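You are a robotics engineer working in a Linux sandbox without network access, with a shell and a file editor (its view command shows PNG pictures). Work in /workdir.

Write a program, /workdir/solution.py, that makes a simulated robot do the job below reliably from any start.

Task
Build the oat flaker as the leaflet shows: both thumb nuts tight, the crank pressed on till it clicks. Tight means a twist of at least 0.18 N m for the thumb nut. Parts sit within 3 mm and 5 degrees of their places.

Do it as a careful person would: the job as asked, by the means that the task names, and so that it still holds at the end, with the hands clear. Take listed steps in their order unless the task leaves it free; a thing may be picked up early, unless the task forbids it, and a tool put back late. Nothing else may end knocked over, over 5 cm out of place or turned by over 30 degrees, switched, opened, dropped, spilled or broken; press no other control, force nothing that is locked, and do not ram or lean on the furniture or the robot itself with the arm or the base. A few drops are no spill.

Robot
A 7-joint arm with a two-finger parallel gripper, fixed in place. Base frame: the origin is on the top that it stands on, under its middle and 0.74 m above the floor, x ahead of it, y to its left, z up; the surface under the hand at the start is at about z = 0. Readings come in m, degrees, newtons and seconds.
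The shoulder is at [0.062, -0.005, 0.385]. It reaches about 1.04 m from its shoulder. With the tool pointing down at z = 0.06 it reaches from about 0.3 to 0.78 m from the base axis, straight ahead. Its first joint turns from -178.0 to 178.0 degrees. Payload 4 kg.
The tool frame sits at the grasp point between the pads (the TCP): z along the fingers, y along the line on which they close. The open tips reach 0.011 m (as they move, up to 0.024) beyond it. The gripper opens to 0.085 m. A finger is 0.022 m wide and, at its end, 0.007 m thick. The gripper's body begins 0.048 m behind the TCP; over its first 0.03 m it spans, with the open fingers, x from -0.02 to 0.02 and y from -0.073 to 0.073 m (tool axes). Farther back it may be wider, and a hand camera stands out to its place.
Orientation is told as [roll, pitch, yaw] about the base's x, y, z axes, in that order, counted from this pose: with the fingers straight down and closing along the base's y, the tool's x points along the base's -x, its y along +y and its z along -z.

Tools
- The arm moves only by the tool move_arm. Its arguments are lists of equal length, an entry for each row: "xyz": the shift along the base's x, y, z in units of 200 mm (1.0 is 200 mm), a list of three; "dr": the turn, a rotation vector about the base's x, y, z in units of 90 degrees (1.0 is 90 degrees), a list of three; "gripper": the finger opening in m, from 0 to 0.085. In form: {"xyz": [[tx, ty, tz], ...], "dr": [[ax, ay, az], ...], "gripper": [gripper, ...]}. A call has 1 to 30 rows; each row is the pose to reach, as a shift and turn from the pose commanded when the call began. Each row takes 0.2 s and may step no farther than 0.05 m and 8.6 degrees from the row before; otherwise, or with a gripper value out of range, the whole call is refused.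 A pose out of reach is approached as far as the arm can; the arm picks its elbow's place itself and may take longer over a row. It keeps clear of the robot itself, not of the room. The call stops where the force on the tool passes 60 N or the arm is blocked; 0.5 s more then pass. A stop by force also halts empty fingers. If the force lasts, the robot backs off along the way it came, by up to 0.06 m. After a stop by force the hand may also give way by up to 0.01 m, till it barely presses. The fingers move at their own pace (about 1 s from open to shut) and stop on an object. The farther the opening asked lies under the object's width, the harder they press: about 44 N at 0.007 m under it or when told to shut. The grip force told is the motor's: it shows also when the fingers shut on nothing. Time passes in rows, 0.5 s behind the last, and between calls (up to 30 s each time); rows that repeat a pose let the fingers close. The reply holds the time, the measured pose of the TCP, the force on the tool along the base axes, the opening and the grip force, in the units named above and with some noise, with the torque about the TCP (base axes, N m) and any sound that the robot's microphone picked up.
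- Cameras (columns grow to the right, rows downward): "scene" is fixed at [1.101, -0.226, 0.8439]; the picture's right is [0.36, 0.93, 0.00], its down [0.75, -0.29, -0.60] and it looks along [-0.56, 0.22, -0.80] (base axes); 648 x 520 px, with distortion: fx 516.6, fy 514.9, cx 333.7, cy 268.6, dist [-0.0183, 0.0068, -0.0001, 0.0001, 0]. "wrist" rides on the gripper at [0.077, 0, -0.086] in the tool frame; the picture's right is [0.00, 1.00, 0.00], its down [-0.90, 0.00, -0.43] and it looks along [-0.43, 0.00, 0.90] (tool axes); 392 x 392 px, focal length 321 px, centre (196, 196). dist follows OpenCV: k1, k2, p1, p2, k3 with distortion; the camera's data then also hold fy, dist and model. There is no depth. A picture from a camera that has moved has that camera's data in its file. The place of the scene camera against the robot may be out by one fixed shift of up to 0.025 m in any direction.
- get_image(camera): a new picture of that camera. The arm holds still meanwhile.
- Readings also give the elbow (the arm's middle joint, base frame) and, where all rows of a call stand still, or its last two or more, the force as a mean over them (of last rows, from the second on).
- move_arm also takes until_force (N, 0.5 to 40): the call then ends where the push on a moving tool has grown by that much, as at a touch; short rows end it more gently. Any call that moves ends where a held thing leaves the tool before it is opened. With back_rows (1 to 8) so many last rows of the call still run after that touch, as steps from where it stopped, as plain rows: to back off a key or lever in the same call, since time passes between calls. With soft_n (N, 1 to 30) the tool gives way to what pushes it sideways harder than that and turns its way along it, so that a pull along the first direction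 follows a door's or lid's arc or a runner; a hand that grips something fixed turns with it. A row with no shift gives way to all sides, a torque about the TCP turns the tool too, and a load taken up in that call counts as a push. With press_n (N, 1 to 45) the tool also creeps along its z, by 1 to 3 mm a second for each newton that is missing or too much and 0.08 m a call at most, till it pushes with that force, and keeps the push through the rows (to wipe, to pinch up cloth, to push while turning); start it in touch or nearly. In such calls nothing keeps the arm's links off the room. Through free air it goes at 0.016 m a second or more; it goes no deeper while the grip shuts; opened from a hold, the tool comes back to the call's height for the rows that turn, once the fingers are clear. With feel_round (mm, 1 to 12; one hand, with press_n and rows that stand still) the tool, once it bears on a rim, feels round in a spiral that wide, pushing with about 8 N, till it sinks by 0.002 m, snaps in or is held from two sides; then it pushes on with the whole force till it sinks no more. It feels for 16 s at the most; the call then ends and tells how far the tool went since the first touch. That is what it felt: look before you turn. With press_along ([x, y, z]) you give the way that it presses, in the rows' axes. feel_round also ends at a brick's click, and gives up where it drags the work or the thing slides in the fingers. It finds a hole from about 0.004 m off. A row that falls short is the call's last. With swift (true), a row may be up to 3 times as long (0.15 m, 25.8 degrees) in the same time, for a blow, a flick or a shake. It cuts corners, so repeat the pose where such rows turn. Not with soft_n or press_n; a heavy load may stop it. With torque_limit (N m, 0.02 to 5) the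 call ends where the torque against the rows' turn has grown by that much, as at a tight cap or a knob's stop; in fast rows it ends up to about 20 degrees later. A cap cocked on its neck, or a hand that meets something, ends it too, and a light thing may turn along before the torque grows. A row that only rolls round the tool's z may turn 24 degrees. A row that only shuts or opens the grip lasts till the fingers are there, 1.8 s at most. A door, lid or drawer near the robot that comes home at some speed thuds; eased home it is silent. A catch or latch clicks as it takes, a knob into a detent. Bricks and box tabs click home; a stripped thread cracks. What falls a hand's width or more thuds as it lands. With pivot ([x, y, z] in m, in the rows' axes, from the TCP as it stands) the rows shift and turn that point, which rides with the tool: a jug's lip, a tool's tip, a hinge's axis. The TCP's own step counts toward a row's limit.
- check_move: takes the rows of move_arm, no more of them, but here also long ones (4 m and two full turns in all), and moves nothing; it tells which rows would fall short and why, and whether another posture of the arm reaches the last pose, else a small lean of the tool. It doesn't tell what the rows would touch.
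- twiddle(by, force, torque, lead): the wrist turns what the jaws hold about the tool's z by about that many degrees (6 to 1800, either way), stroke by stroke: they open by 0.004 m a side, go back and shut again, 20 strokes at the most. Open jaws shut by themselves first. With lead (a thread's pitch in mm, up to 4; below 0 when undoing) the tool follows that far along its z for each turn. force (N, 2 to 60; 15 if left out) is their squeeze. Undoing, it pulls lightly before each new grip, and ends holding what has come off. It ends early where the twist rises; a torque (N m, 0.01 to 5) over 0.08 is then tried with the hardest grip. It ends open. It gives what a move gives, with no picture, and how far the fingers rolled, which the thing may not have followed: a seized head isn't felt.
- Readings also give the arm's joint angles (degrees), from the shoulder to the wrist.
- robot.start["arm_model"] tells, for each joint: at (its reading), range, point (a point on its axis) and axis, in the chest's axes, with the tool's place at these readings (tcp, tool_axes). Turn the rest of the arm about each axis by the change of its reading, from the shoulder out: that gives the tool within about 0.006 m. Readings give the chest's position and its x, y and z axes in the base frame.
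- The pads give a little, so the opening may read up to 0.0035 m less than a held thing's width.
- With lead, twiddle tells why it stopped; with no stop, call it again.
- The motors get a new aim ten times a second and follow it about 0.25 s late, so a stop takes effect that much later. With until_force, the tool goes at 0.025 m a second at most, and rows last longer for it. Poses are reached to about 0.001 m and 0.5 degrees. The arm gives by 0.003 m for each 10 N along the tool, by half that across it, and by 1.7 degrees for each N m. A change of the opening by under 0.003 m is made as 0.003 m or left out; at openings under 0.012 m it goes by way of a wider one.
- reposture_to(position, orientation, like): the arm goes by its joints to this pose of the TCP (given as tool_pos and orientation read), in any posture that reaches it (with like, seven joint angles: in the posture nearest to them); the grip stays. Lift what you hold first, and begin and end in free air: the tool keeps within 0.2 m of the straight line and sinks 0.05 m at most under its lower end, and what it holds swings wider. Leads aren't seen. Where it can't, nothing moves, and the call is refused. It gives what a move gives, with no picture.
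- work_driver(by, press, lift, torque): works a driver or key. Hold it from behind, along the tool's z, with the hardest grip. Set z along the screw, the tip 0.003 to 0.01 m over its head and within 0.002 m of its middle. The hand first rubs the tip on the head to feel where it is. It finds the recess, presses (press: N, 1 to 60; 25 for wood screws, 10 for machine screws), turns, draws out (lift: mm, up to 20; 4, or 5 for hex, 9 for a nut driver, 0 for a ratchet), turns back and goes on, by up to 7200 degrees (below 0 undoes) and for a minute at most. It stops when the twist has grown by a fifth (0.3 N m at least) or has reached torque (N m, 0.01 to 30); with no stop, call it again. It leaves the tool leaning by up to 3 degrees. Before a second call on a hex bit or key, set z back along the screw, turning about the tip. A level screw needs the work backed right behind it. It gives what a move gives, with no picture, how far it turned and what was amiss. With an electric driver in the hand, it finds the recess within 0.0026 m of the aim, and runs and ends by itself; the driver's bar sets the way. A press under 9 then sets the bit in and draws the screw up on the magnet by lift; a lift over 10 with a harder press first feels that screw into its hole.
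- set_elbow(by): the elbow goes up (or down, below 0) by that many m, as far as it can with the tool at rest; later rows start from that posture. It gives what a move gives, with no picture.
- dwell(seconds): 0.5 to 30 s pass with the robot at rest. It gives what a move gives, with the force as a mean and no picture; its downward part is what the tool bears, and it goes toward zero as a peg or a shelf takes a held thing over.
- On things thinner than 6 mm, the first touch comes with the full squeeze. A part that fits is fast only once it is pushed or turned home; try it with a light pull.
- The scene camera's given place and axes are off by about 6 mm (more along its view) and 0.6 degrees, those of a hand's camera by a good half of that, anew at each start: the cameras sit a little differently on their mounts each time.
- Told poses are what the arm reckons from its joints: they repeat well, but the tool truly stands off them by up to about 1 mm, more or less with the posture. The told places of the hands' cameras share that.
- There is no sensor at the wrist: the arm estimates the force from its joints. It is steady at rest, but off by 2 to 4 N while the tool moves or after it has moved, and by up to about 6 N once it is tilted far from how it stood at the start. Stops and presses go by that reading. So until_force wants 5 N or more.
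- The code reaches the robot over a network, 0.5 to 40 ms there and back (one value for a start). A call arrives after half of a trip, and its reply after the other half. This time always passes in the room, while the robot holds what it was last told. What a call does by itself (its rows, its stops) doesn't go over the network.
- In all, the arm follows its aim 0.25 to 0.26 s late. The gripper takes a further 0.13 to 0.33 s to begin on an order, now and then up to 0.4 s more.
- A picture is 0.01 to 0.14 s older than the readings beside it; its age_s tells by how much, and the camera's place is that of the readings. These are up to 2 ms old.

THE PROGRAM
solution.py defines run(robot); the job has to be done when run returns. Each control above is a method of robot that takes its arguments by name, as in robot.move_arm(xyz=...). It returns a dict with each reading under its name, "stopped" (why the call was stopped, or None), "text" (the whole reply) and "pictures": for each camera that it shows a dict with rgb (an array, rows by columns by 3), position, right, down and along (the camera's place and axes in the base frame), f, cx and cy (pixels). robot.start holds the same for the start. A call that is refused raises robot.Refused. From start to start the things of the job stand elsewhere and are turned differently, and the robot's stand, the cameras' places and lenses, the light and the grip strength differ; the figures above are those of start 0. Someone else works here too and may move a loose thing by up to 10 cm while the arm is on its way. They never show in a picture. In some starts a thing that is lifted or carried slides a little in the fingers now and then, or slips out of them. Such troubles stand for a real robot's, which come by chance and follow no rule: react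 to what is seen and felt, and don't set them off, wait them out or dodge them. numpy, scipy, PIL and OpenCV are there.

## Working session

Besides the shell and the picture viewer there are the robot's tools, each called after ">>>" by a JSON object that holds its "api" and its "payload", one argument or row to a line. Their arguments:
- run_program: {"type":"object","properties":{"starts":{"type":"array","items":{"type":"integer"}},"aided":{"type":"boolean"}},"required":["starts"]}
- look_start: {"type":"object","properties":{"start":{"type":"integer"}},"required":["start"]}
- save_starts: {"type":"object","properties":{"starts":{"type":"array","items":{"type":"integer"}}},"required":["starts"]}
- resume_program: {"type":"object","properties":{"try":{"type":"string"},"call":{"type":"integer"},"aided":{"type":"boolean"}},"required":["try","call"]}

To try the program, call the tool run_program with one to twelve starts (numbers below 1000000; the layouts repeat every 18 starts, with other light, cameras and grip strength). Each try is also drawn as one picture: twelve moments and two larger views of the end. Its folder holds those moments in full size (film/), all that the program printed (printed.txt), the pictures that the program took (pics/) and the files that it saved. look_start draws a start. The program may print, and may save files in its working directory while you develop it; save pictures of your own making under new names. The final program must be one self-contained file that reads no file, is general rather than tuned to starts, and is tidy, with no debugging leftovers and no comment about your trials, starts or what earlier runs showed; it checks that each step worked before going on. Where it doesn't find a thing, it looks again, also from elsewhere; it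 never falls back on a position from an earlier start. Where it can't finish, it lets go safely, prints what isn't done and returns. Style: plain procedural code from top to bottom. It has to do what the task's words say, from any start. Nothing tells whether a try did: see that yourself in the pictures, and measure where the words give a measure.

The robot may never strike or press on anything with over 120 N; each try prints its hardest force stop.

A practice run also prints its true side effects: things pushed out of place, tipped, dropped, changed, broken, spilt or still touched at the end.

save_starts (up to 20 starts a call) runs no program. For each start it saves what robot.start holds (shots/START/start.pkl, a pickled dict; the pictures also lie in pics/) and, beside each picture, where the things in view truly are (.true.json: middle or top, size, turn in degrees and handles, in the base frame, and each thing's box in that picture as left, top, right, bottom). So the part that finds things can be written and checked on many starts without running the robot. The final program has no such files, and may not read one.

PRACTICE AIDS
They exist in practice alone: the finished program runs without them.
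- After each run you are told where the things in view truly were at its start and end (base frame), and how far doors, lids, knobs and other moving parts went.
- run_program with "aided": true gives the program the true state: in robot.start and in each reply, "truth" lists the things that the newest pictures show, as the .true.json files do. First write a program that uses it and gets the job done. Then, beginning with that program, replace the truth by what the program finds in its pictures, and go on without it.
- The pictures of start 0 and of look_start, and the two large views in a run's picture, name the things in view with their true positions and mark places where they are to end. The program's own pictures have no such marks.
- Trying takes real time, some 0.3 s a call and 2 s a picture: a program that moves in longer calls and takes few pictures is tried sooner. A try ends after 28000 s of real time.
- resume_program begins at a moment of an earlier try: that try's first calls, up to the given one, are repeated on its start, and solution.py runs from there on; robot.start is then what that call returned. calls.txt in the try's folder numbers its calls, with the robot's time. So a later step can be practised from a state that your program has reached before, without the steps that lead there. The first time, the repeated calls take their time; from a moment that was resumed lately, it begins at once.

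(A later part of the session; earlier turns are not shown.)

View /workdir/tmp/m0.png

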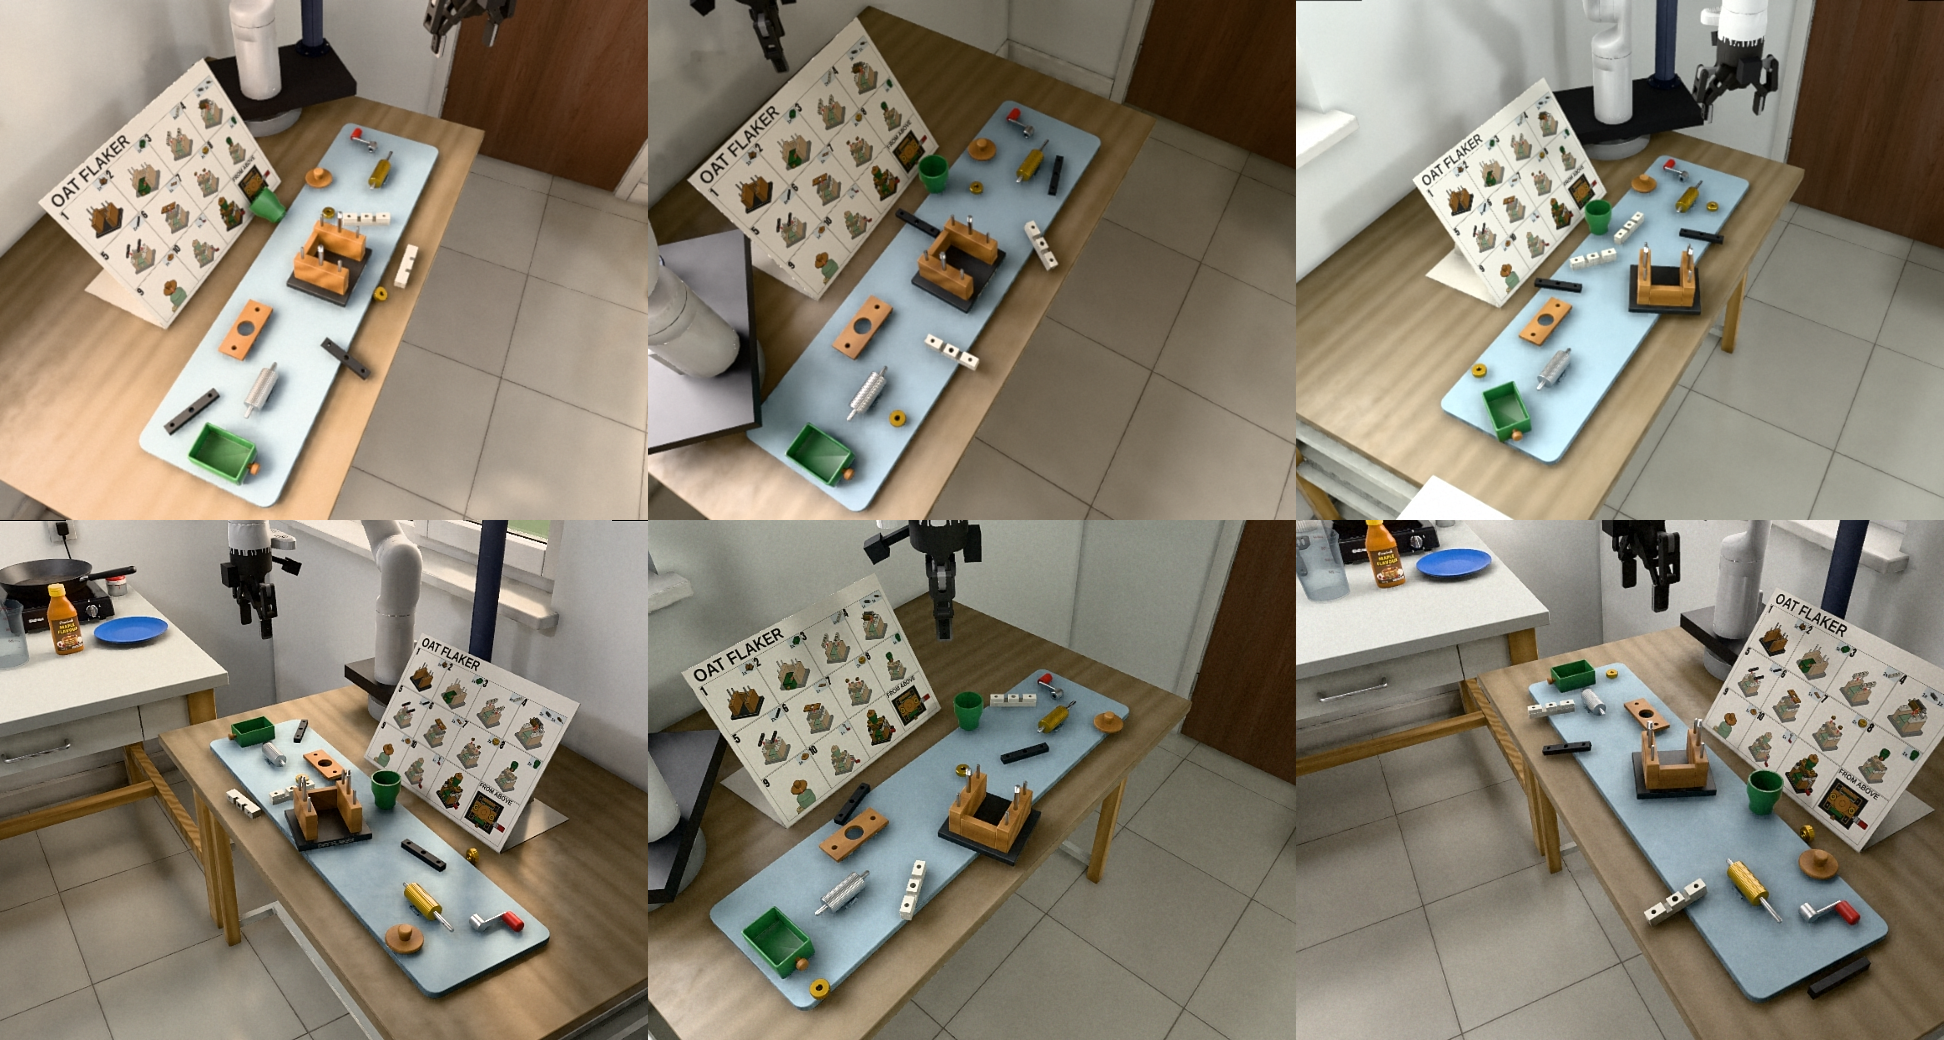

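View /workdir/tmp/m1.png

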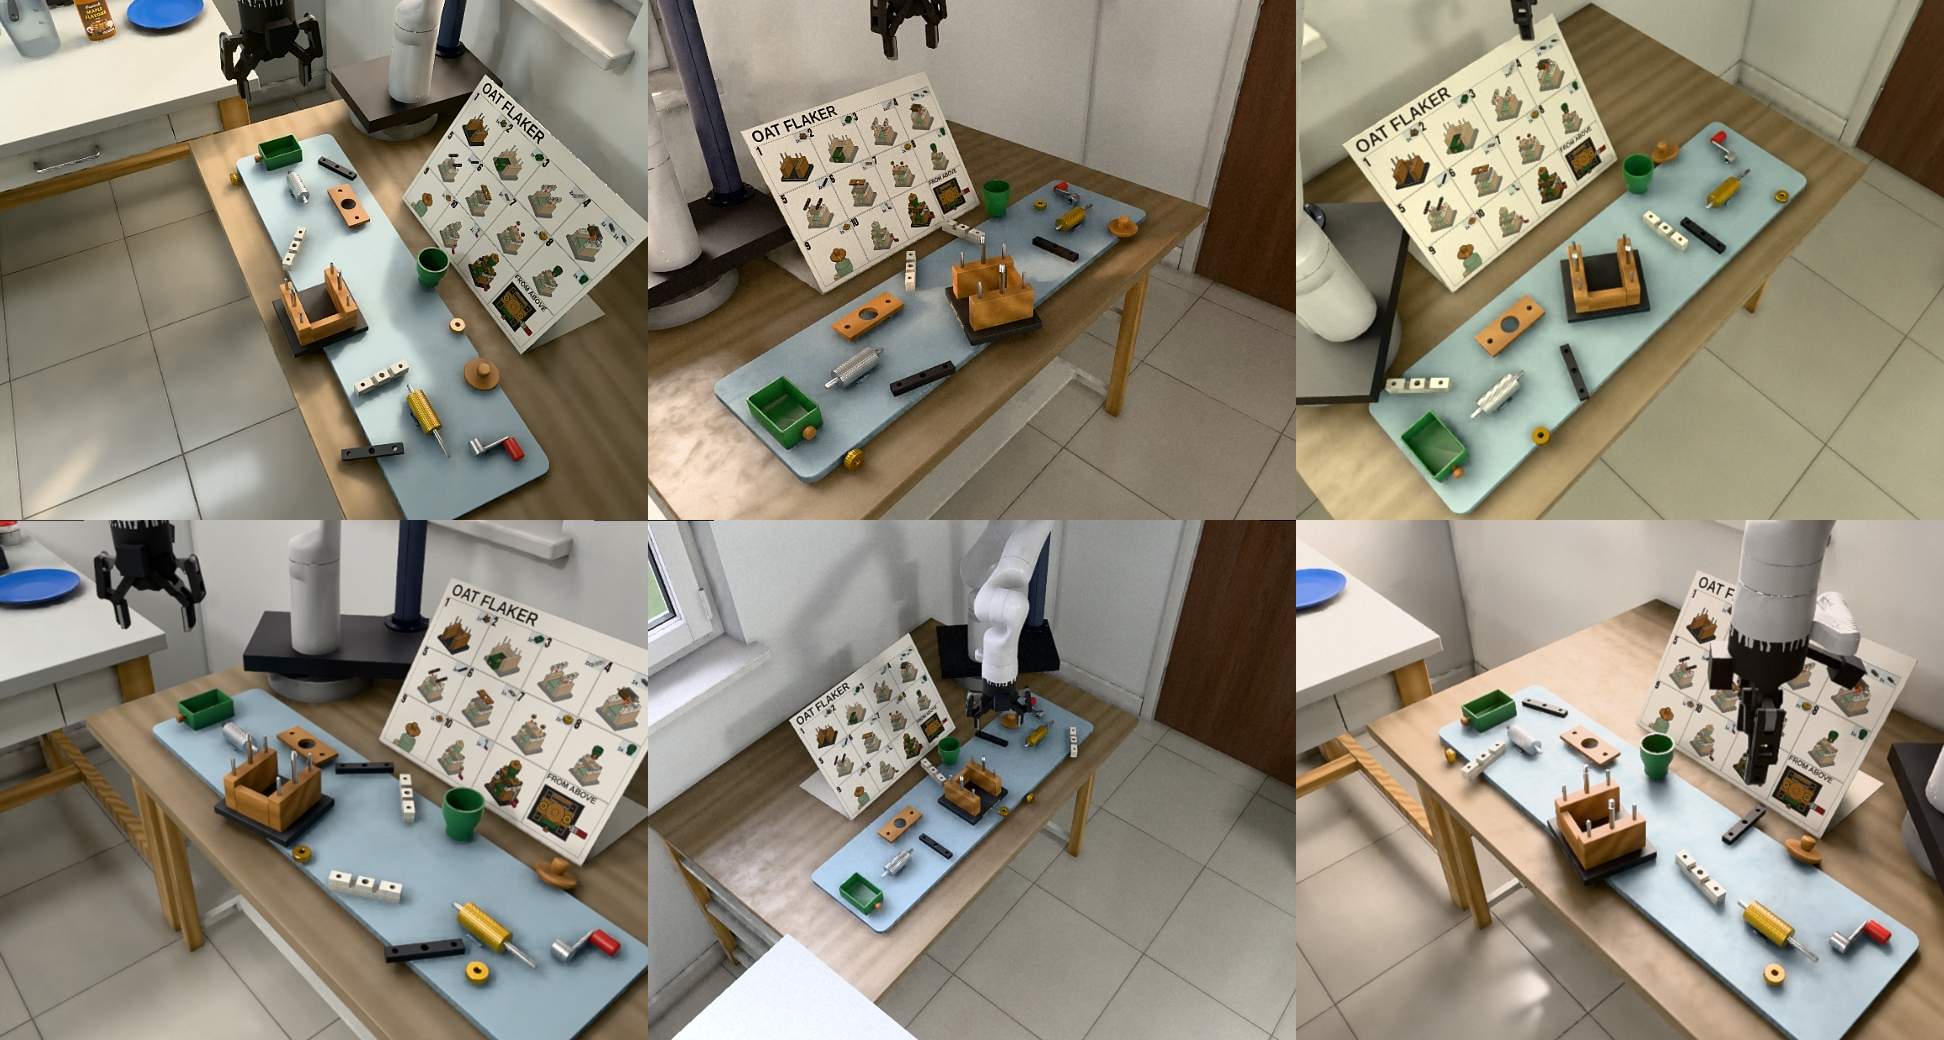

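View /workdir/tmp/m2.png

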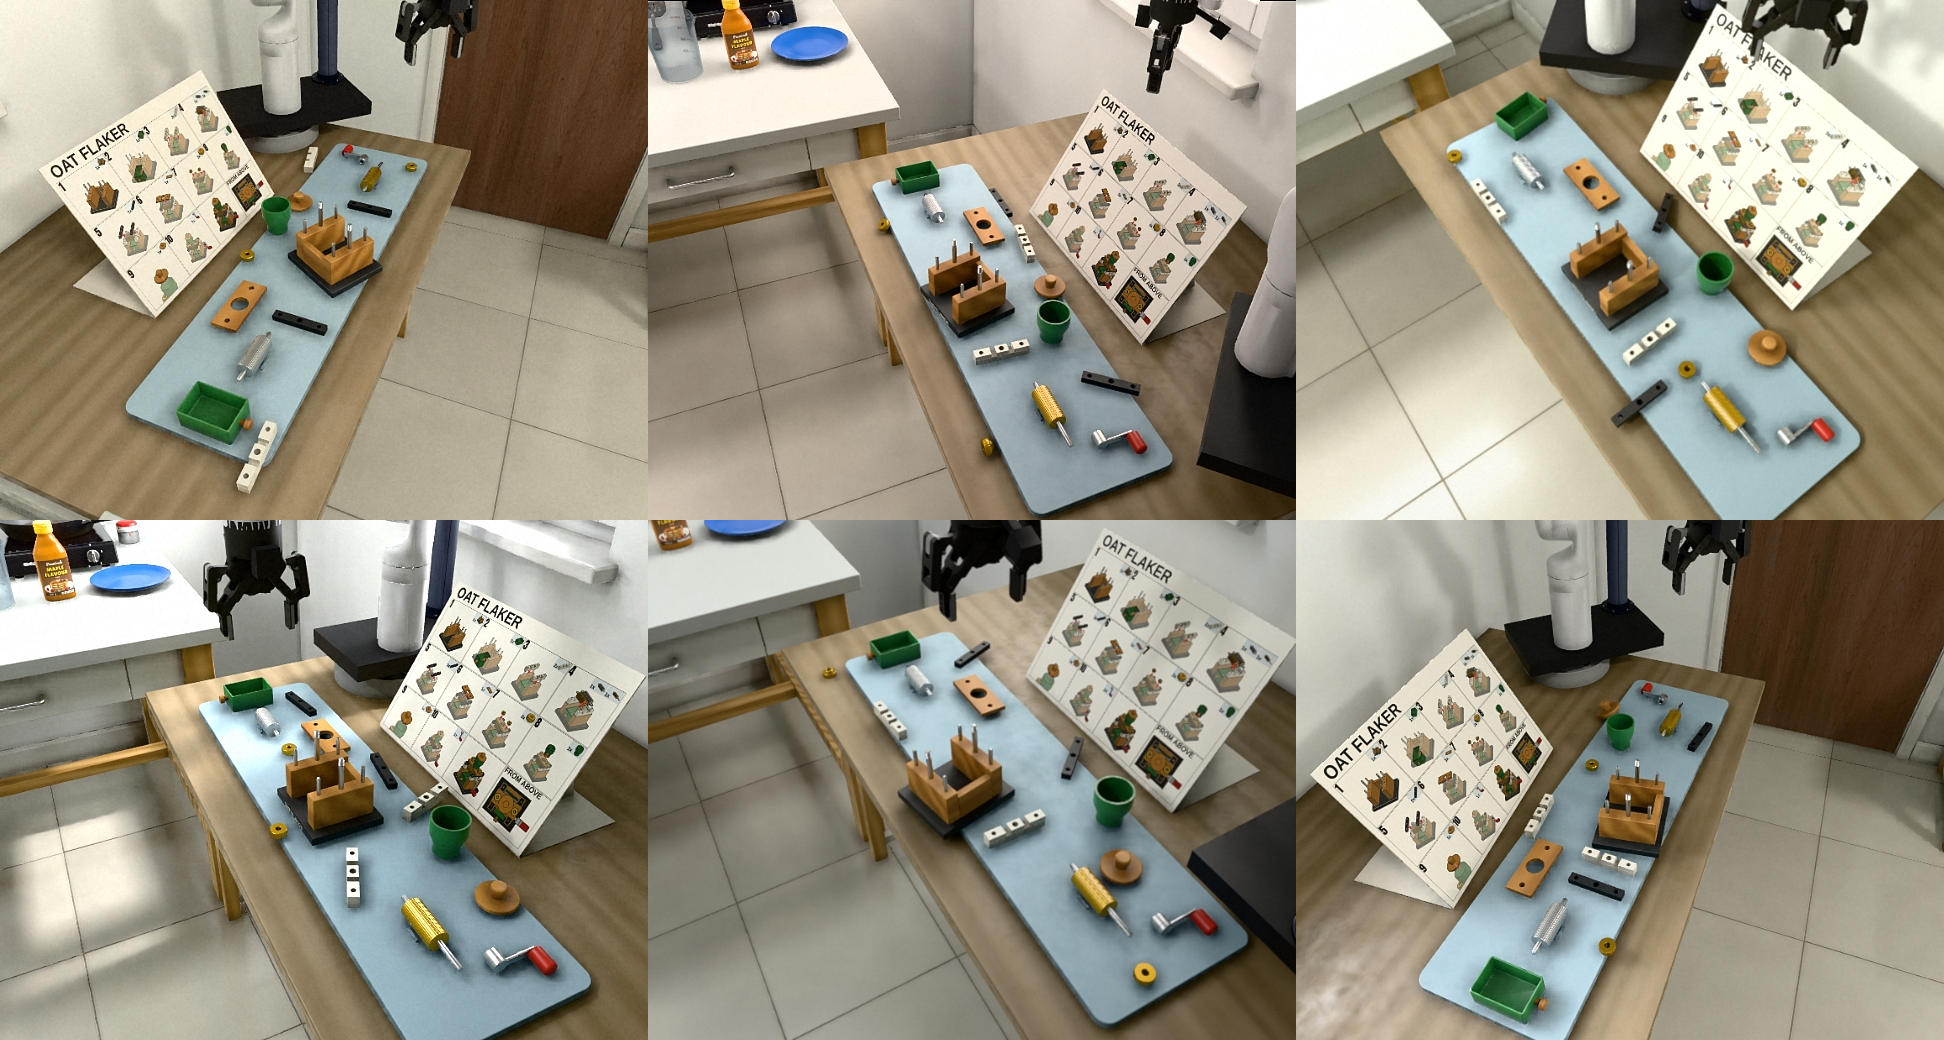

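```bash
cd /workdir; cat > lib0.py <<'EOF'
import numpy as np, cv2, pickle
from scipy.spatial.transform import Rotation as Rot
R0=np.diag([-1.,1.,-1.])
S={}
def unit(v):
    v=np.asarray(v,float); return v/np.linalg.norm(v)
def pose(r):
    return np.array(r['tool_pos'],float), Rot.from_euler('xyz',r['orientation'],degrees=True).as_matrix()@R0
def ori(R):
    return Rot.from_matrix(R@R0).as_euler('xyz',degrees=True).tolist()
def init(robot):
    S['robot']=robot; S['r']=robot.start; S['p'],S['R']=pose(robot.start); S['g']=0.085
def go(p,R=None,g=None,step=0.04,astep=8,hold=0,**kw):
    robot=S['robot']
    p=np.asarray(p,float); R=S['R'] if R is None else R; g=S['g'] if g is None else g
    while True:
        d=p-S['p']; rv=Rot.from_matrix(R@S['R'].T).as_rotvec(degrees=True)
        n=max(1,int(np.ceil(max(np.linalg.norm(d)/step,np.linalg.norm(rv)/astep))))
        m=min(n,30-hold)
        fr=[(i+1)/n for i in range(m)]+[m/n]*hold
        r=robot.move_arm(xyz=[(d*f/0.2).tolist() for f in fr],dr=[(rv*f/90).tolist() for f in fr],gripper=[g]*len(fr),**kw)
        S['r']=r; S['g']=g
        if r['stopped']:
            print('STOP',r['stopped']); S['p'],S['R']=pose(r); return r
        S['p']=S['p']+d*m/n; S['R']=Rot.from_rotvec(rv*m/n,degrees=True).as_matrix()@S['R']
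        if m==n: return r
CAMP=np.array([0.077,0,-0.086]); CAMR=np.array([[0,1,0],[-0.9012,0,-0.4334],[-0.4334,0,0.9012]]).T
def cam_pose(target,along,down,dist):
    a=unit(along); d=unit(np.asarray(down,float)-a*np.dot(down,a)); rt=np.cross(d,a)
    R=np.c_[rt,d,a]@CAMR.T
    return np.asarray(target)-a*dist-R@CAMP,R
EOF
cat > mk.sh <<'EOF'
#!/bin/bash
cat "$@" > solution.py
EOF
chmod +x mk.sh
cat > e1.py <<'EOF'
def run(robot):
    init(robot)
    print([m for m in dir(robot) if not m.startswith('_')])
    r=go([0.4,-0.3,0.33])
    print(r['text']); print(r.keys(), r['pictures'].keys())
    # leaflet faces -y
    n=unit([0,-0.87,0.5]); up=np.array([0,0.5,0.87])
    c=np.array([0.4,-0.04,0.133])
    p,R=cam_pose(c,[0,0.75,-0.66],up*1,0.36)
    print(p,ori(R))
    r=go(p,R); print(r['text'])
    im=robot.get_image(camera='wrist'); print(im.keys()); print(im['text'])
    robot.get_image(camera='scene')
EOF
./mk.sh lib0.py e1.py; cat shots/15/pics/000_scene.true.json | head -c 300
```

```text
{"time_s": 0.0, "things": [{"name": "flaker frame", "centre": [0.4, -0.325, 0.076], "size": [0.14, 0.12, 0.124], "yaw": 0.0, "tilt": 0, "foot_top_z": [0.014, 0.138], "box": [277, 210, 383, 326]}, {"name": "flake scoop", "centre": [0.01, -0.328, 0.032], "size": [0.058, 0.103, 0.036], "yaw": 0.0, "til
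```

>>> {"api": "look_start", "payload": {
  "start": 15
}}

```text
time_s: 0.0
tool_pos: [0.2873, -0.3788, 0.2878]
orientation: [0.0, 0.0, 0.1]
contact_force: [0.0, 0.0, 0.0]
wrist_torque: [0.0, 0.0, 0.0]
width: 0.0852
gripper_force: 0.0
joint angles: [-57.7, 24.8, 2.2, 97.8, -1.1, 57.4, -119.7]
elbow: [0.1501, -0.1521, 0.767]
chest position: [-0.0, 0.0, 0.3847]
chest axes: [[1.0, 0.0004, 0.0], [-0.0004, 1.0, 0.0], [0.0, 0.0, 1.0]]
pictures: runs/002_start15/pics/000_scene.png, runs/002_start15/pics/000_wrist.png
```

View /workdir/runs/002_start15/pics/000_scene.png

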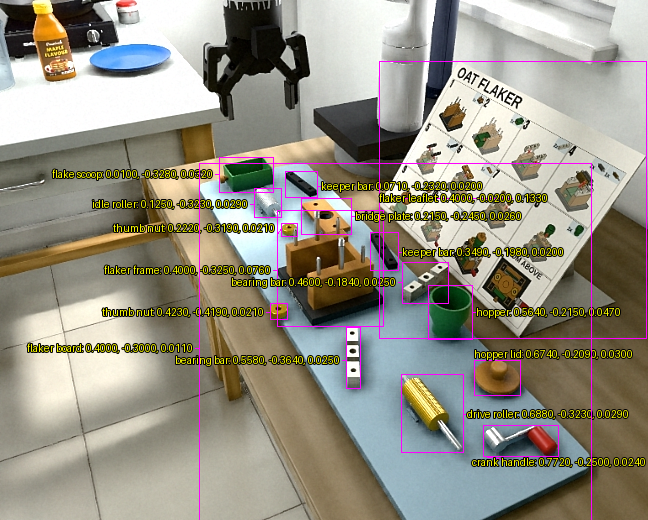

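```bash
cd /workdir; cat > e1.py <<'EOF'
def run(robot):
    init(robot)
    print([m for m in dir(robot) if not m.startswith('_')])
    r=go([0.4,-0.3,0.33])
    print(r['text']); print(r.keys(), r['pictures'].keys())
    up=np.array([0,0.47,0.88]); b=np.array([0.4,-0.116,0.0])
    p,R=cam_pose(b+up*0.15,[0,0.75,-0.66],up,0.36)
    print(p,ori(R))
    r=go(p,R); print(r['text'])
    im=robot.get_image(camera='wrist'); print(im.keys()); print(im['text'])
    for s,al,xs in ((0.235,[0,0.8,-0.6],(-0.15,-0.05,0.05,0.15)),(0.145,[0,0.8,-0.6],(0.15,0.05,-0.05,-0.15)),(0.055,[0,0.65,-0.76],(-0.15,-0.05,0.05,0.15))):
        for x in xs:
            p,R=cam_pose(b+up*s+[x,0,0],al,up,0.175)
            r=go(p,R)
            robot.get_image(camera='wrist')
    go(S['p']+[0,-0.05,0.15])
EOF
./mk.sh lib0.py e1.py
```

```text
(no output)
```

>>> {"api": "run_program", "payload": {
  "starts": [15]
}}

```text
start 15: the program ran to its end; ended at 22 s after 28 calls; force stops 0; side effects: none; picture: runs/003_start15/film.png
truly, at the start (base frame, m): flaker frame middle [0.4, -0.325, 0.076], turned 0.0 degrees; flake scoop middle [0.01, -0.328, 0.032], turned 0.0 degrees; bearing bar middle [0.46, -0.184, 0.025], turned -160.0 degrees; keeper bar middle [0.071, -0.232, 0.02], turned -82.0 degrees; bearing bar middle [0.558, -0.364, 0.025], turned 64.0 degrees; keeper bar middle [0.349, -0.198, 0.02], turned 80.0 degrees; drive roller middle [0.688, -0.323, 0.029], turned -90.0 degrees; idle roller middle [0.125, -0.323, 0.029], turned -90.0 degrees; bridge plate middle [0.215, -0.245, 0.026], turned 0.0 degrees; hopper middle [0.564, -0.215, 0.047], turned -111.0 degrees; hopper lid middle [0.674, -0.209, 0.03], turned -14.0 degrees; thumb nut middle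 [0.222, -0.319, 0.021], turned 98.0 degrees; thumb nut middle [0.423, -0.419, 0.021], turned -42.0 degrees; crank handle middle [0.772, -0.25, 0.024], turned 90.0 degrees; flaker board middle [0.4, -0.3, 0.011], turned 0.0 degrees; flaker leaflet middle [0.4, -0.02, 0.133], turned 0.0 degrees
truly, at the end (base frame, m): flaker frame middle [0.4, -0.325, 0.076], turned 0.0 degrees; flake scoop middle [0.01, -0.328, 0.032], turned 0.0 degrees; bearing bar middle [0.46, -0.184, 0.025], turned -160.0 degrees; keeper bar middle [0.071, -0.232, 0.02], turned -82.0 degrees; bearing bar middle [0.558, -0.364, 0.025], turned 64.0 degrees; keeper bar middle [0.349, -0.198, 0.02], turned 80.0 degrees; drive roller middle [0.688, -0.323, 0.029], turned -90.0 degrees; idle roller middle [0.125, -0.323, 0.029], turned -90.0 degrees; bridge plate middle [0.215, -0.245, 0.026], turned 0.0 degrees; hopper middle [0.564, -0.215, 0.047], turned -111.0 degrees; hopper lid middle [0.674, -0.209, 0.03], turned -14.0 degrees; thumb nut middle [0.222, -0.319, 0.021], turned 98.0 degrees; thumb nut middle [0.423, -0.419, 0.021], turned -42.0 degrees; crank handle middle [0.772, -0.25, 0.024], turned 90.0 degrees; flaker leaflet middle [0.4, -0.02, 0.133], turned 0.0 degrees; flaker board middle [0.4, -0.3, 0.011], turned 0.0 degrees
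['Refused', 'start']
time_s: 1.5
tool_pos: [0.3996, -0.2996, 0.3303]
orientation: [-0.1, 0.1, 0.1]
contact_force: [-1.8, -0.7, 2.7]
wrist_torque: [0.26, -0.36, -0.18]
width: 0.0852
gripper_force: 0.1
joint angles: [-40.5, 23.4, 1.4, 91.3, -0.5, 65.3, -137.9]
elbow: [0.1839, -0.1131, 0.771]
joints allow a turn about the tool's z of: [90.0, -360.0]
chest position: [-0.0, 0.0, 0.3847]
chest axes: [[1.0, 0.0001, 0.0], [-0.0001, 1.0, 0.0], [0.0, 0.0, 1.0]]
dict_keys(['stopped', 'text', 'time_s', 'tool_pos', 'orientation', 'contact_force', 'wrist_torque', 'width', 'gripper_force', 'joint angles', 'elbow', "joints allow a turn about the tool's z of", 'chest position', 'chest axes', 'pictures']) dict_keys([])
[ 0.4        -0.21130214  0.32069184] [0.0, -22.968636971007058, 90.0]
time_s: 4.6
tool_pos: [0.3995, -0.2118, 0.321]
orientation: [-0.1, -23.0, 89.9]
contact_force: [-0.6, -0.6, 1.6]
wrist_torque: [0.22, -0.19, -0.05]
width: 0.0852
gripper_force: 0.1
joint angles: [-61.0, 30.7, -25.5, 89.7, -5.7, 76.3, -50.9]
elbow: [0.1582, -0.189, 0.7479]
joints allow a turn about the tool's z of: [140.0, -290.0]
chest position: [-0.0, 0.0, 0.3847]
chest axes: [[1.0, 0.0, 0.0], [0.0, 1.0, 0.0], [0.0, 0.0, 1.0]]
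dict_keys(['stopped', 'text', 'taken', 'pictures'])
taken
```

```bash
cd /workdir; ls -R runs/003_start15 | head -70; cat runs/003_start15/calls.txt | head -10; python3 -c "
import cv2,numpy as np,glob
f=sorted(glob.glob('runs/003_start15/pics/*wrist.png'))
print(f)
ims=[cv2.resize(cv2.rotate(cv2.imread(x),cv2.ROTATE_180),None,fx=1.6,fy=1.6,interpolation=cv2.INTER_CUBIC)[130:,:] for x in f[-12:]]
ims=ims[:4]+ims[4:8][::-1]+ims[8:]
cv2.imwrite('tmp/a.png',np.vstack([np.hstack(ims[0:3]),np.hstack(ims[3:6])]))
cv2.imwrite('tmp/b.png',np.vstack([np.hstack(ims[6:9]),np.hstack(ims[9:12])]))
"
```

```text
runs/003_start15:
calls.txt
film
film.png
pics
printed.txt
solution.py

runs/003_start15/film:
00_0s.png
01_0s.png
02_7s.png
03_7s.png
04_7s.png
05_13s.png
06_13s.png
07_18s.png
08_18s.png
09_18s.png
10_22s.png
11_22s.png

runs/003_start15/pics:
000_scene.json
000_scene.png
000_wrist.json
000_wrist.png
003_wrist.json
003_wrist.png
006_wrist.json
006_wrist.png
008_wrist.json
008_wrist.png
010_wrist.json
010_wrist.png
012_wrist.json
012_wrist.png
014_wrist.json
014_wrist.png
017_wrist.json
017_wrist.png
019_wrist.json
019_wrist.png
021_wrist.json
021_wrist.png
023_wrist.json
023_wrist.png
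025_wrist.json
025_wrist.png
028_wrist.json
028_wrist.png
030_wrist.json
030_wrist.png
1 1.5 s move_arm
2 4.6 s move_arm
3 4.6 s get_image
4 6.5 s move_arm
5 6.5 s get_image
6 7.8 s move_arm
7 7.8 s get_image
8 9.0 s move_arm
9 9.0 s get_image
10 10.3 s move_arm
['runs/003_start15/pics/000_wrist.png', 'runs/003_start15/pics/003_wrist.png', 'runs/003_start15/pics/006_wrist.png', 'runs/003_start15/pics/008_wrist.png', 'runs/003_start15/pics/010_wrist.png', 'runs/003_start15/pics/012_wrist.png', 'runs/003_start15/pics/014_wrist.png', 'runs/003_start15/pics/017_wrist.png', 'runs/003_start15/pics/019_wrist.png', 'runs/003_start15/pics/021_wrist.png', 'runs/003_start15/pics/023_wrist.png', 'runs/003_start15/pics/025_wrist.png', 'runs/003_start15/pics/028_wrist.png', 'runs/003_start15/pics/030_wrist.png']
```

View /workdir/tmp/a.png

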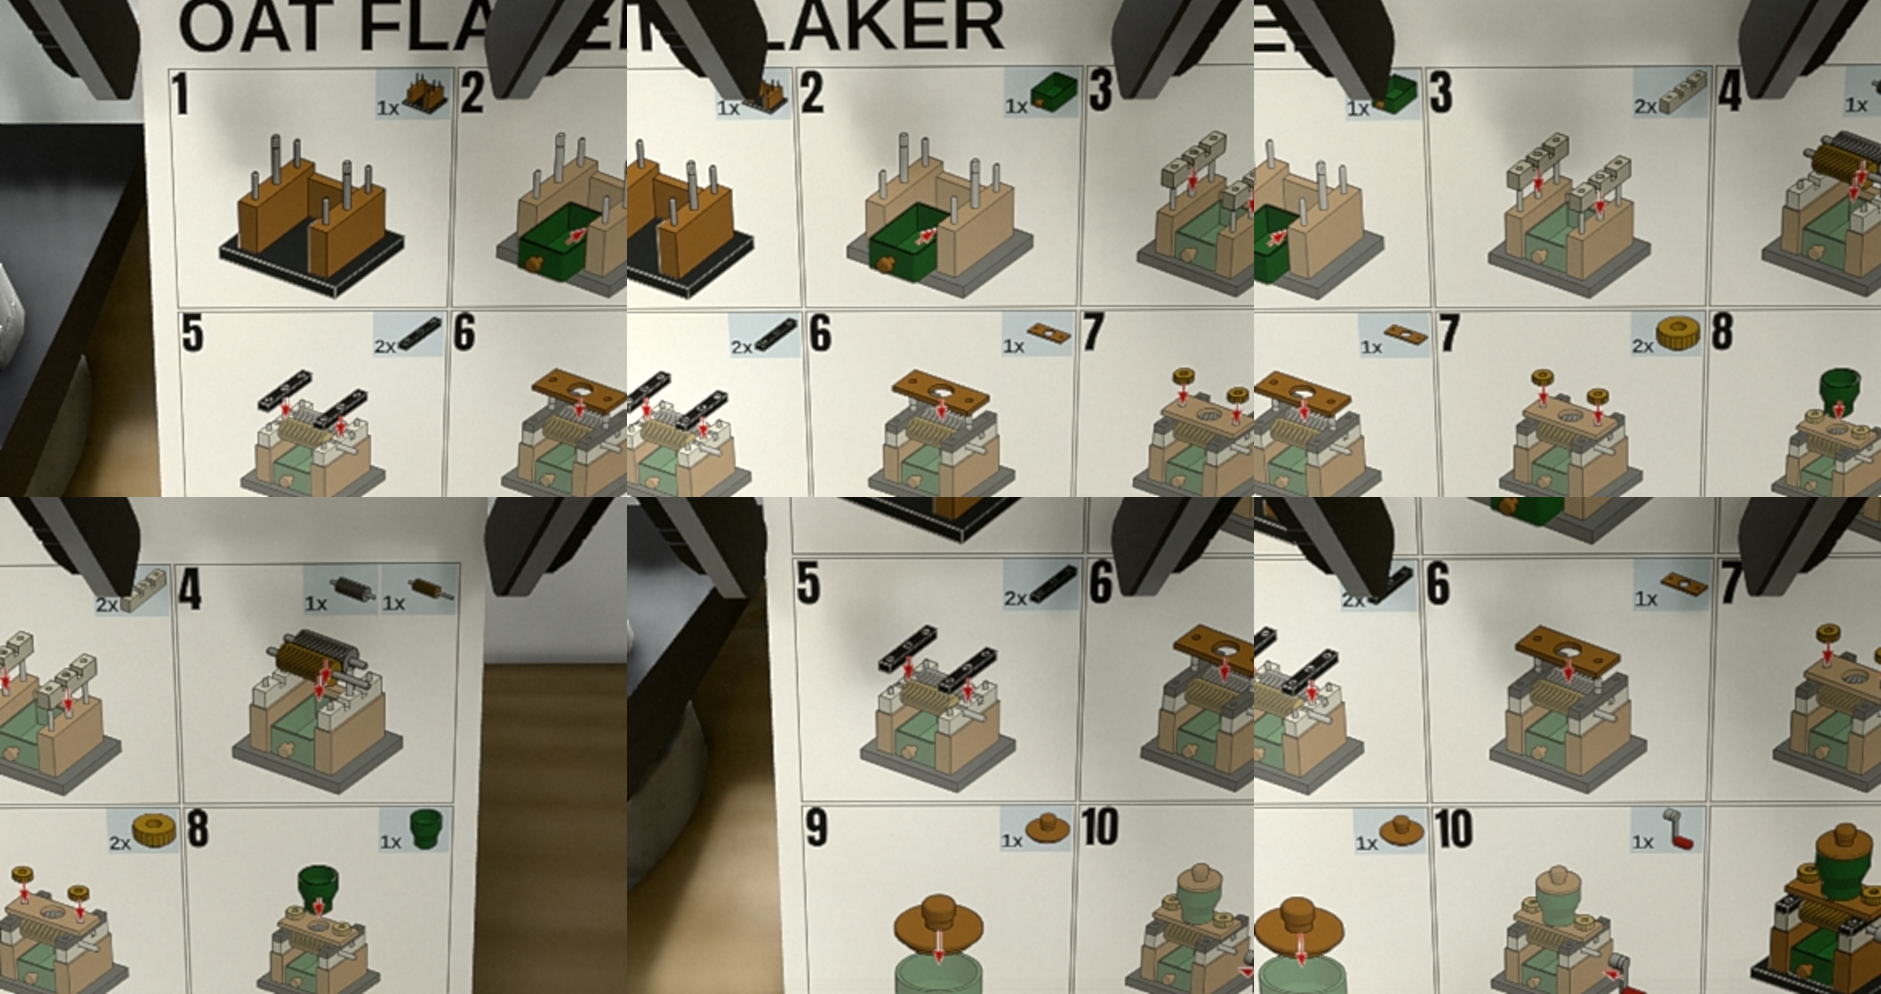

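View /workdir/tmp/b.png

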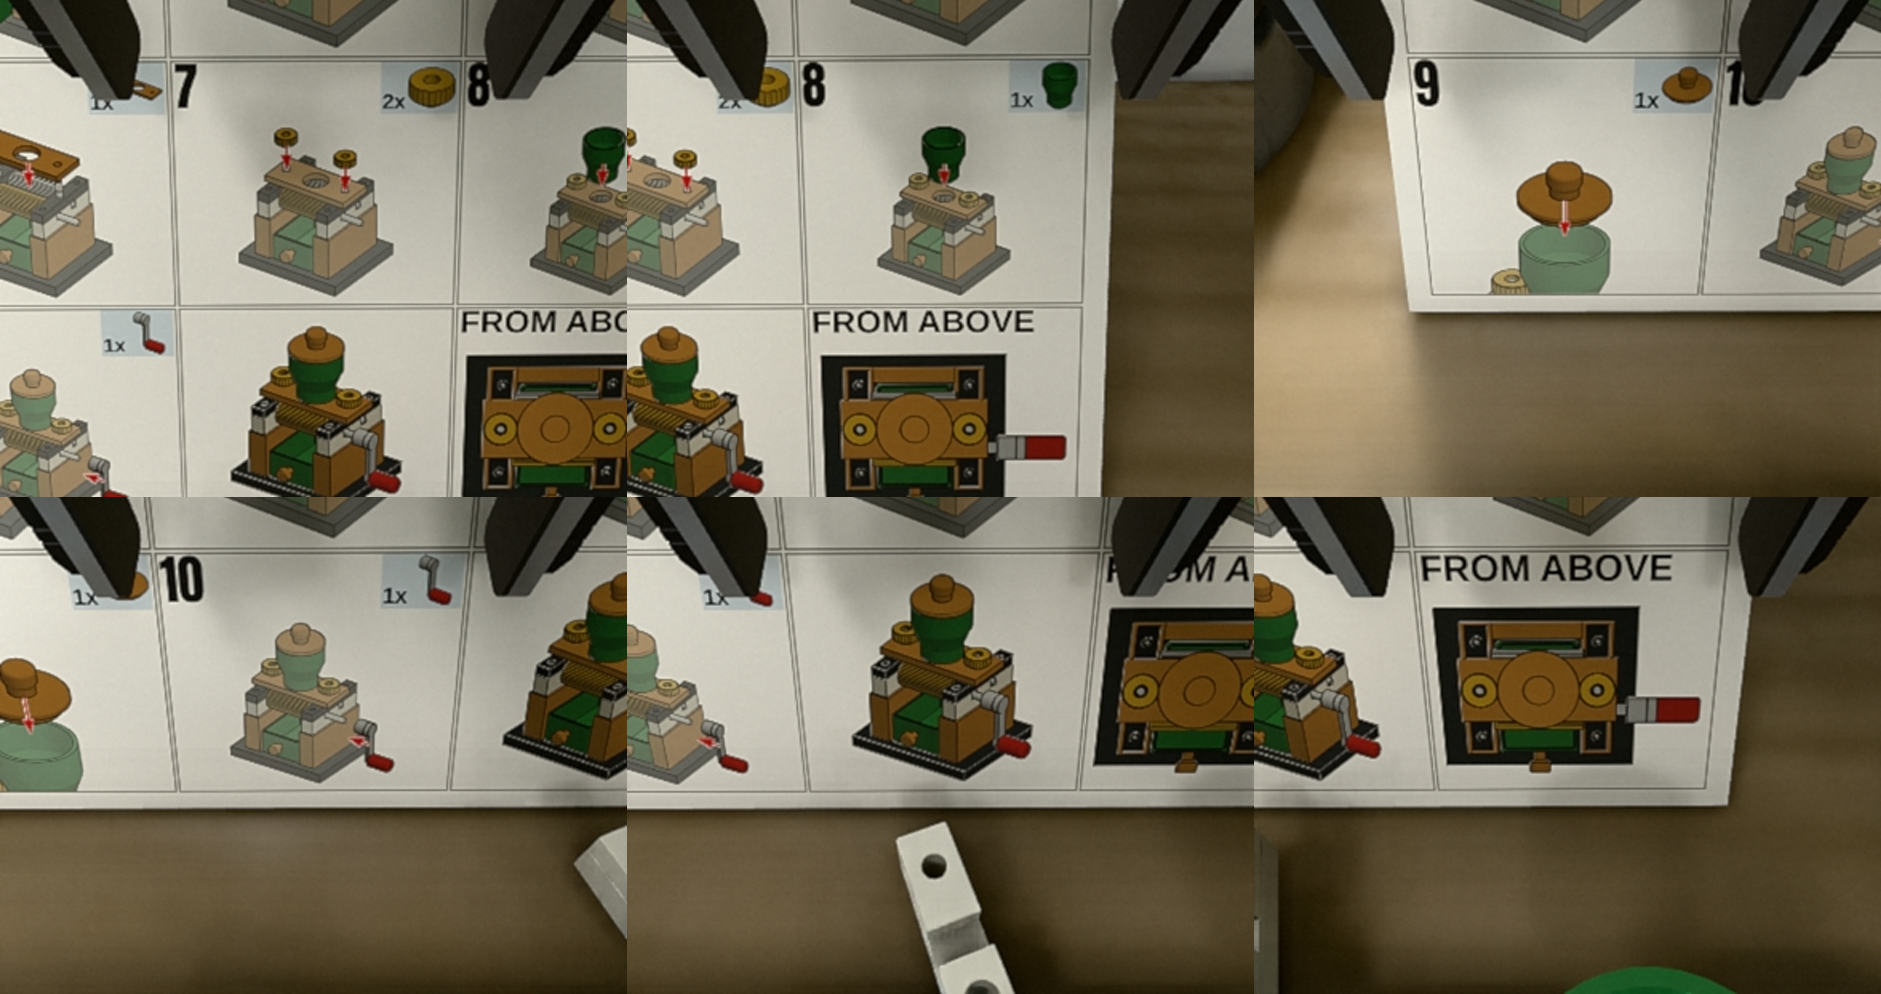

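```bash
cd /workdir
cat > e2.py <<'EOF'
def run(robot):
    init(robot)
    def view(name,t,az,el,d):
        # az: heading of the look direction, el: angle from straight down
        h=np.array([np.cos(np.radians(az)),np.sin(np.radians(az)),0]); e=np.radians(el)
        al=h*np.sin(e)+[0,0,-np.cos(e)]; dn=h*np.cos(e)+[0,0,np.sin(e)]
        p,R=cam_pose(t,al,dn,d)
        if np.linalg.norm(p[:2]-S['p'][:2])>0.02 or True:
            go([*S['p'][:2],max(0.2,S['p'][2])]); go([*p[:2],max(0.2,p[2])],R)
        r=go(p,R,hold=1)
        im=robot.get_image(camera='wrist')['pictures']['wrist']
        out.append((name,r,im)); print(name,np.round(pose(r)[0]-p,4),r['joint angles'])
    out=[]
    go([0.4,-0.35,0.3])
    for az,el in ((0,0),(0,40),(90,30),(90,55),(-90,0),(-90,45),(-170,20)):
        view('frame',[0.4,-0.325,0.09],az,el,0.22)
    for az,el in ((-90,0),(-90,45),(-30,45)): view('scoop',[0.01,-0.328,0.035],az,el,0.19)
    for az,el in ((-90,0),(-90,45),(-150,30)): view('idle',[0.125,-0.323,0.029],az,el,0.17)
    for az,el in ((-90,0),(-90,40)): view('bridge',[0.215,-0.245,0.029],az,el,0.17)
    for az,el in ((-90,0),(-90,40)): view('nut',[0.222,-0.319,0.025],az,el,0.15)
    for az,el in ((0,0),(-20,45),(64,45)): view('bearing',[0.558,-0.364,0.03],az,el,0.16) if az!=0 and az!=-20 else view('bearing',[0.558,-0.364,0.03],az-90,el,0.16)
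    for az,el in ((90,0),(60,50)): view('drive',[0.688,-0.323,0.029],az,el,0.18)
    for az,el in ((0,0),(0,50),(60,50)): view('crank',[0.772,-0.25,0.024],az,el,0.16)
    for az,el in ((0,0),(60,55)): view('lid',[0.674,-0.209,0.03],az,el,0.16)
    for az,el in ((0,0),(70,50)): view('hopper',[0.564,-0.215,0.06],az,el,0.18)
    for az,el in ((-90,0),(-90,30)): view('keeper',[0.349,-0.198,0.025],az,el,0.27)
    go([*S['p'][:2],0.3])
    pickle.dump(out,open('views.pkl','wb'))
EOF
./mk.sh lib0.py e2.py
```

```text
(no output)
```

>>> {"api": "run_program", "payload": {
  "starts": [15]
}}

```text
start 15: the program ran to its end; ended at 160 s after 126 calls; force stops 0; side effects: none; picture: runs/004_start15/film.png
truly, at the start (base frame, m): flaker frame middle [0.4, -0.325, 0.076], turned 0.0 degrees; flake scoop middle [0.01, -0.328, 0.032], turned 0.0 degrees; bearing bar middle [0.46, -0.184, 0.025], turned -160.0 degrees; keeper bar middle [0.071, -0.232, 0.02], turned -82.0 degrees; bearing bar middle [0.558, -0.364, 0.025], turned 64.0 degrees; keeper bar middle [0.349, -0.198, 0.02], turned 80.0 degrees; drive roller middle [0.688, -0.323, 0.029], turned -90.0 degrees; idle roller middle [0.125, -0.323, 0.029], turned -90.0 degrees; bridge plate middle [0.215, -0.245, 0.026], turned 0.0 degrees; hopper middle [0.564, -0.215, 0.047], turned -111.0 degrees; hopper lid middle [0.674, -0.209, 0.03], turned -14.0 degrees; thumb nut middle [0.222, -0.319, 0.021], turned 98.0 degrees; thumb nut middle [0.423, -0.419, 0.021], turned -42.0 degrees; crank handle middle [0.772, -0.25, 0.024], turned 90.0 degrees; flaker board middle [0.4, -0.3, 0.011], turned 0.0 degrees; flaker leaflet middle [0.4, -0.02, 0.133], turned 0.0 degrees
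truly, at the end (base frame, m): flaker frame middle [0.4, -0.325, 0.076], turned 0.0 degrees; flake scoop middle [0.01, -0.328, 0.032], turned 0.0 degrees; bearing bar middle [0.46, -0.184, 0.025], turned -160.0 degrees; keeper bar middle [0.071, -0.232, 0.02], turned -82.0 degrees; bearing bar middle [0.558, -0.364, 0.025], turned 64.0 degrees; keeper bar middle [0.349, -0.198, 0.02], turned 80.0 degrees; drive roller middle [0.688, -0.323, 0.029], turned -90.0 degrees; idle roller middle [0.125, -0.323, 0.029], turned -90.0 degrees; bridge plate middle [0.215, -0.245, 0.026], turned 0.0 degrees; hopper middle [0.564, -0.215, 0.047], turned -111.0 degrees; hopper lid middle [0.674, -0.209, 0.03], turned -14.0 degrees; thumb nut middle [0.222, -0.319, 0.021], turned 98.0 degrees; thumb nut middle [0.423, -0.419, 0.021], turned -42.0 degrees; crank handle middle [0.772, -0.25, 0.024], turned 90.0 degrees
frame [-0.0001 -0.0004 -0.0002] [-29.2, 52.4, 7.6, 69.1, 8.4, 80.2, -148.2]
frame [ 0.0003 -0.0007 -0.0004] [-66.3, 30.9, -14.0, 114.2, -9.3, 27.7, -117.2]
frame [-0.0001 -0.0002  0.0002] [-66.4, 43.4, -30.9, 90.1, 21.2, 55.7, -60.4]
frame [-0.0004  0.0001 -0.0003] [-71.0, 64.7, -33.1, 56.2, 10.8, 87.5, -43.6]
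frame [-0.0003  0.0004 -0.0006] [-24.6, 72.3, 79.6, 72.4, -67.9, 111.2, -175.1]
frame [-0.0005 -0.0005 -0.0006] [21.7, 78.1, 101.7, 119.3, -77.0, 75.2, -170.4]
frame [-0.0067  0.0481 -0.0036] [13.0, 95.8, 122.3, 116.1, -83.7, 104.5, -175.6]
scoop [-0.0061  0.0482 -0.0038] [-73.2, 60.0, 59.2, 113.4, -55.9, 72.6, -36.4]
scoop [-0.0082  0.0283  0.0261] [-157.5, 40.4, -39.3, 145.0, -42.7, -1.7, -27.6]
scoop [-0.0076  0.0282  0.0252] [-140.3, 41.6, -24.9, 119.1, 0.3, 39.2, -17.9]
idle [-0.0083  0.0287  0.0253] [-99.2, 51.0, -7.6, 101.8, -11.4, 57.0, -101.5]
idle [-0.0085  0.027   0.133 ] [-158.3, 36.9, -83.7, 145.0, 67.4, 23.8, -175.4]
idle [-0.0087  0.0376  0.1326] [-151.5, 24.1, -71.2, 144.3, 48.0, 13.5, -175.7]
bridge [-0.009   0.0382  0.1325] [-129.0, 74.1, -85.7, 112.5, 36.7, 72.0, -133.2]
bridge [-0.0087  0.0372  0.1658] [-150.6, 34.4, -101.7, 144.6, 42.2, 31.0, -136.2]
nut [-0.0087  0.0375  0.165 ] [-123.0, 69.1, -76.9, 97.1, 29.2, 76.7, -120.3]
nut [-0.0088  0.0376  0.1653] [-136.8, 40.6, -83.0, 134.0, 49.7, 32.7, -133.2]
bearing [-0.0091  0.0368  0.1662] [-75.4, 73.3, -69.3, 54.4, 24.3, 79.4, -130.0]
bearing [-0.0085  0.0365  0.1648] [-42.4, 34.4, -19.5, 97.0, 34.5, 31.7, -171.3]
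bearing [-0.0076  0.0423  0.1653] [-48.0, 62.2, -20.1, 38.6, 0.9, 97.3, 6.2]
drive [-0.0357  0.0262  0.164 ] [-13.7, 61.7, 7.8, 33.9, 11.3, 91.9, 4.9]
drive [-0.0198  0.0866  0.1647] [-13.7, 61.5, 8.0, 34.2, 11.2, 91.8, 4.9]
crank [-0.1523 -0.0145  0.1641] [-13.4, 62.2, 8.3, 37.3, 10.8, 88.1, 4.0]
crank [-0.1522 -0.0148  0.164 ] [-29.3, 32.6, -3.2, 112.7, 1.9, -5.3, 5.8]
crank [-0.1517 -0.0147  0.164 ] [-70.4, 57.9, -50.7, 79.5, 3.2, 44.6, 79.6]
lid [-0.1524 -0.015   0.1638] [-21.0, 46.2, -12.6, 72.1, 27.6, 74.1, -11.7]
lid [-0.1522 -0.0149  0.1645] [-86.9, 55.5, -58.3, 99.2, 0.4, 38.2, 85.8]
hopper [-0.1526 -0.0152  0.1635] [-34.2, 31.9, -24.1, 92.0, 31.8, 71.1, -14.3]
hopper [-0.1522 -0.0156  0.1646] [-100.9, 50.2, -65.4, 99.5, 5.4, 55.7, 93.1]
keeper [-0.1528 -0.015   0.1641] [-82.9, 18.0, -35.5, 103.7, 12.9, 81.6, -59.8]
keeper [-0.152  -0.0145  0.1647] [-70.9, -4.9, -47.9, 127.1, 20.1, 65.2, -93.5]
```

```bash
cd /workdir; ls . runs runs/004_start15; python3 -c "
import pickle,cv2,numpy as np
v=pickle.load(open('runs/004_start15/views.pkl','rb'))
ims=[cv2.resize(x[2]['rgb'][:,:,::-1],None,fx=1.6,fy=1.6,interpolation=cv2.INTER_CUBIC) for x in v]
cv2.imwrite('tmp/a.png',np.vstack([np.hstack(ims[0:3]),np.hstack(ims[3:6])]))
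print(v[6][1]['text'])
"
```

```text
.:
e1.py
e2.py
lib0.py
mk.sh
pics
runs
shots
solution.py
start0
tmp

runs:
002_start15
003_start15
004_start15

runs/004_start15:
calls.txt
film
film.png
pics
printed.txt
solution.py
views.pkl
time_s: 30.5
tool_pos: [0.4003, -0.2757, 0.1999]
orientation: [1.6, -17.1, -98.7]
contact_force: [-0.6, -0.6, 2.1]
mean force: [-0.53, -0.65, 2.18]
wrist_torque: [0.18, -0.13, -0.13]
width: 0.0852
gripper_force: 0.0
joint angles: [13.0, 95.8, 122.3, 116.1, -83.7, 104.5, -175.6]
elbow: [0.4711, 0.079, 0.337]
joints allow a turn about the tool's z of: [0.0, -350.0]
chest position: [-0.0, 0.0, 0.3847]
chest axes: [[1.0, 0.0, 0.0], [0.0, 1.0, 0.0], [0.0, 0.0, 1.0]]
```

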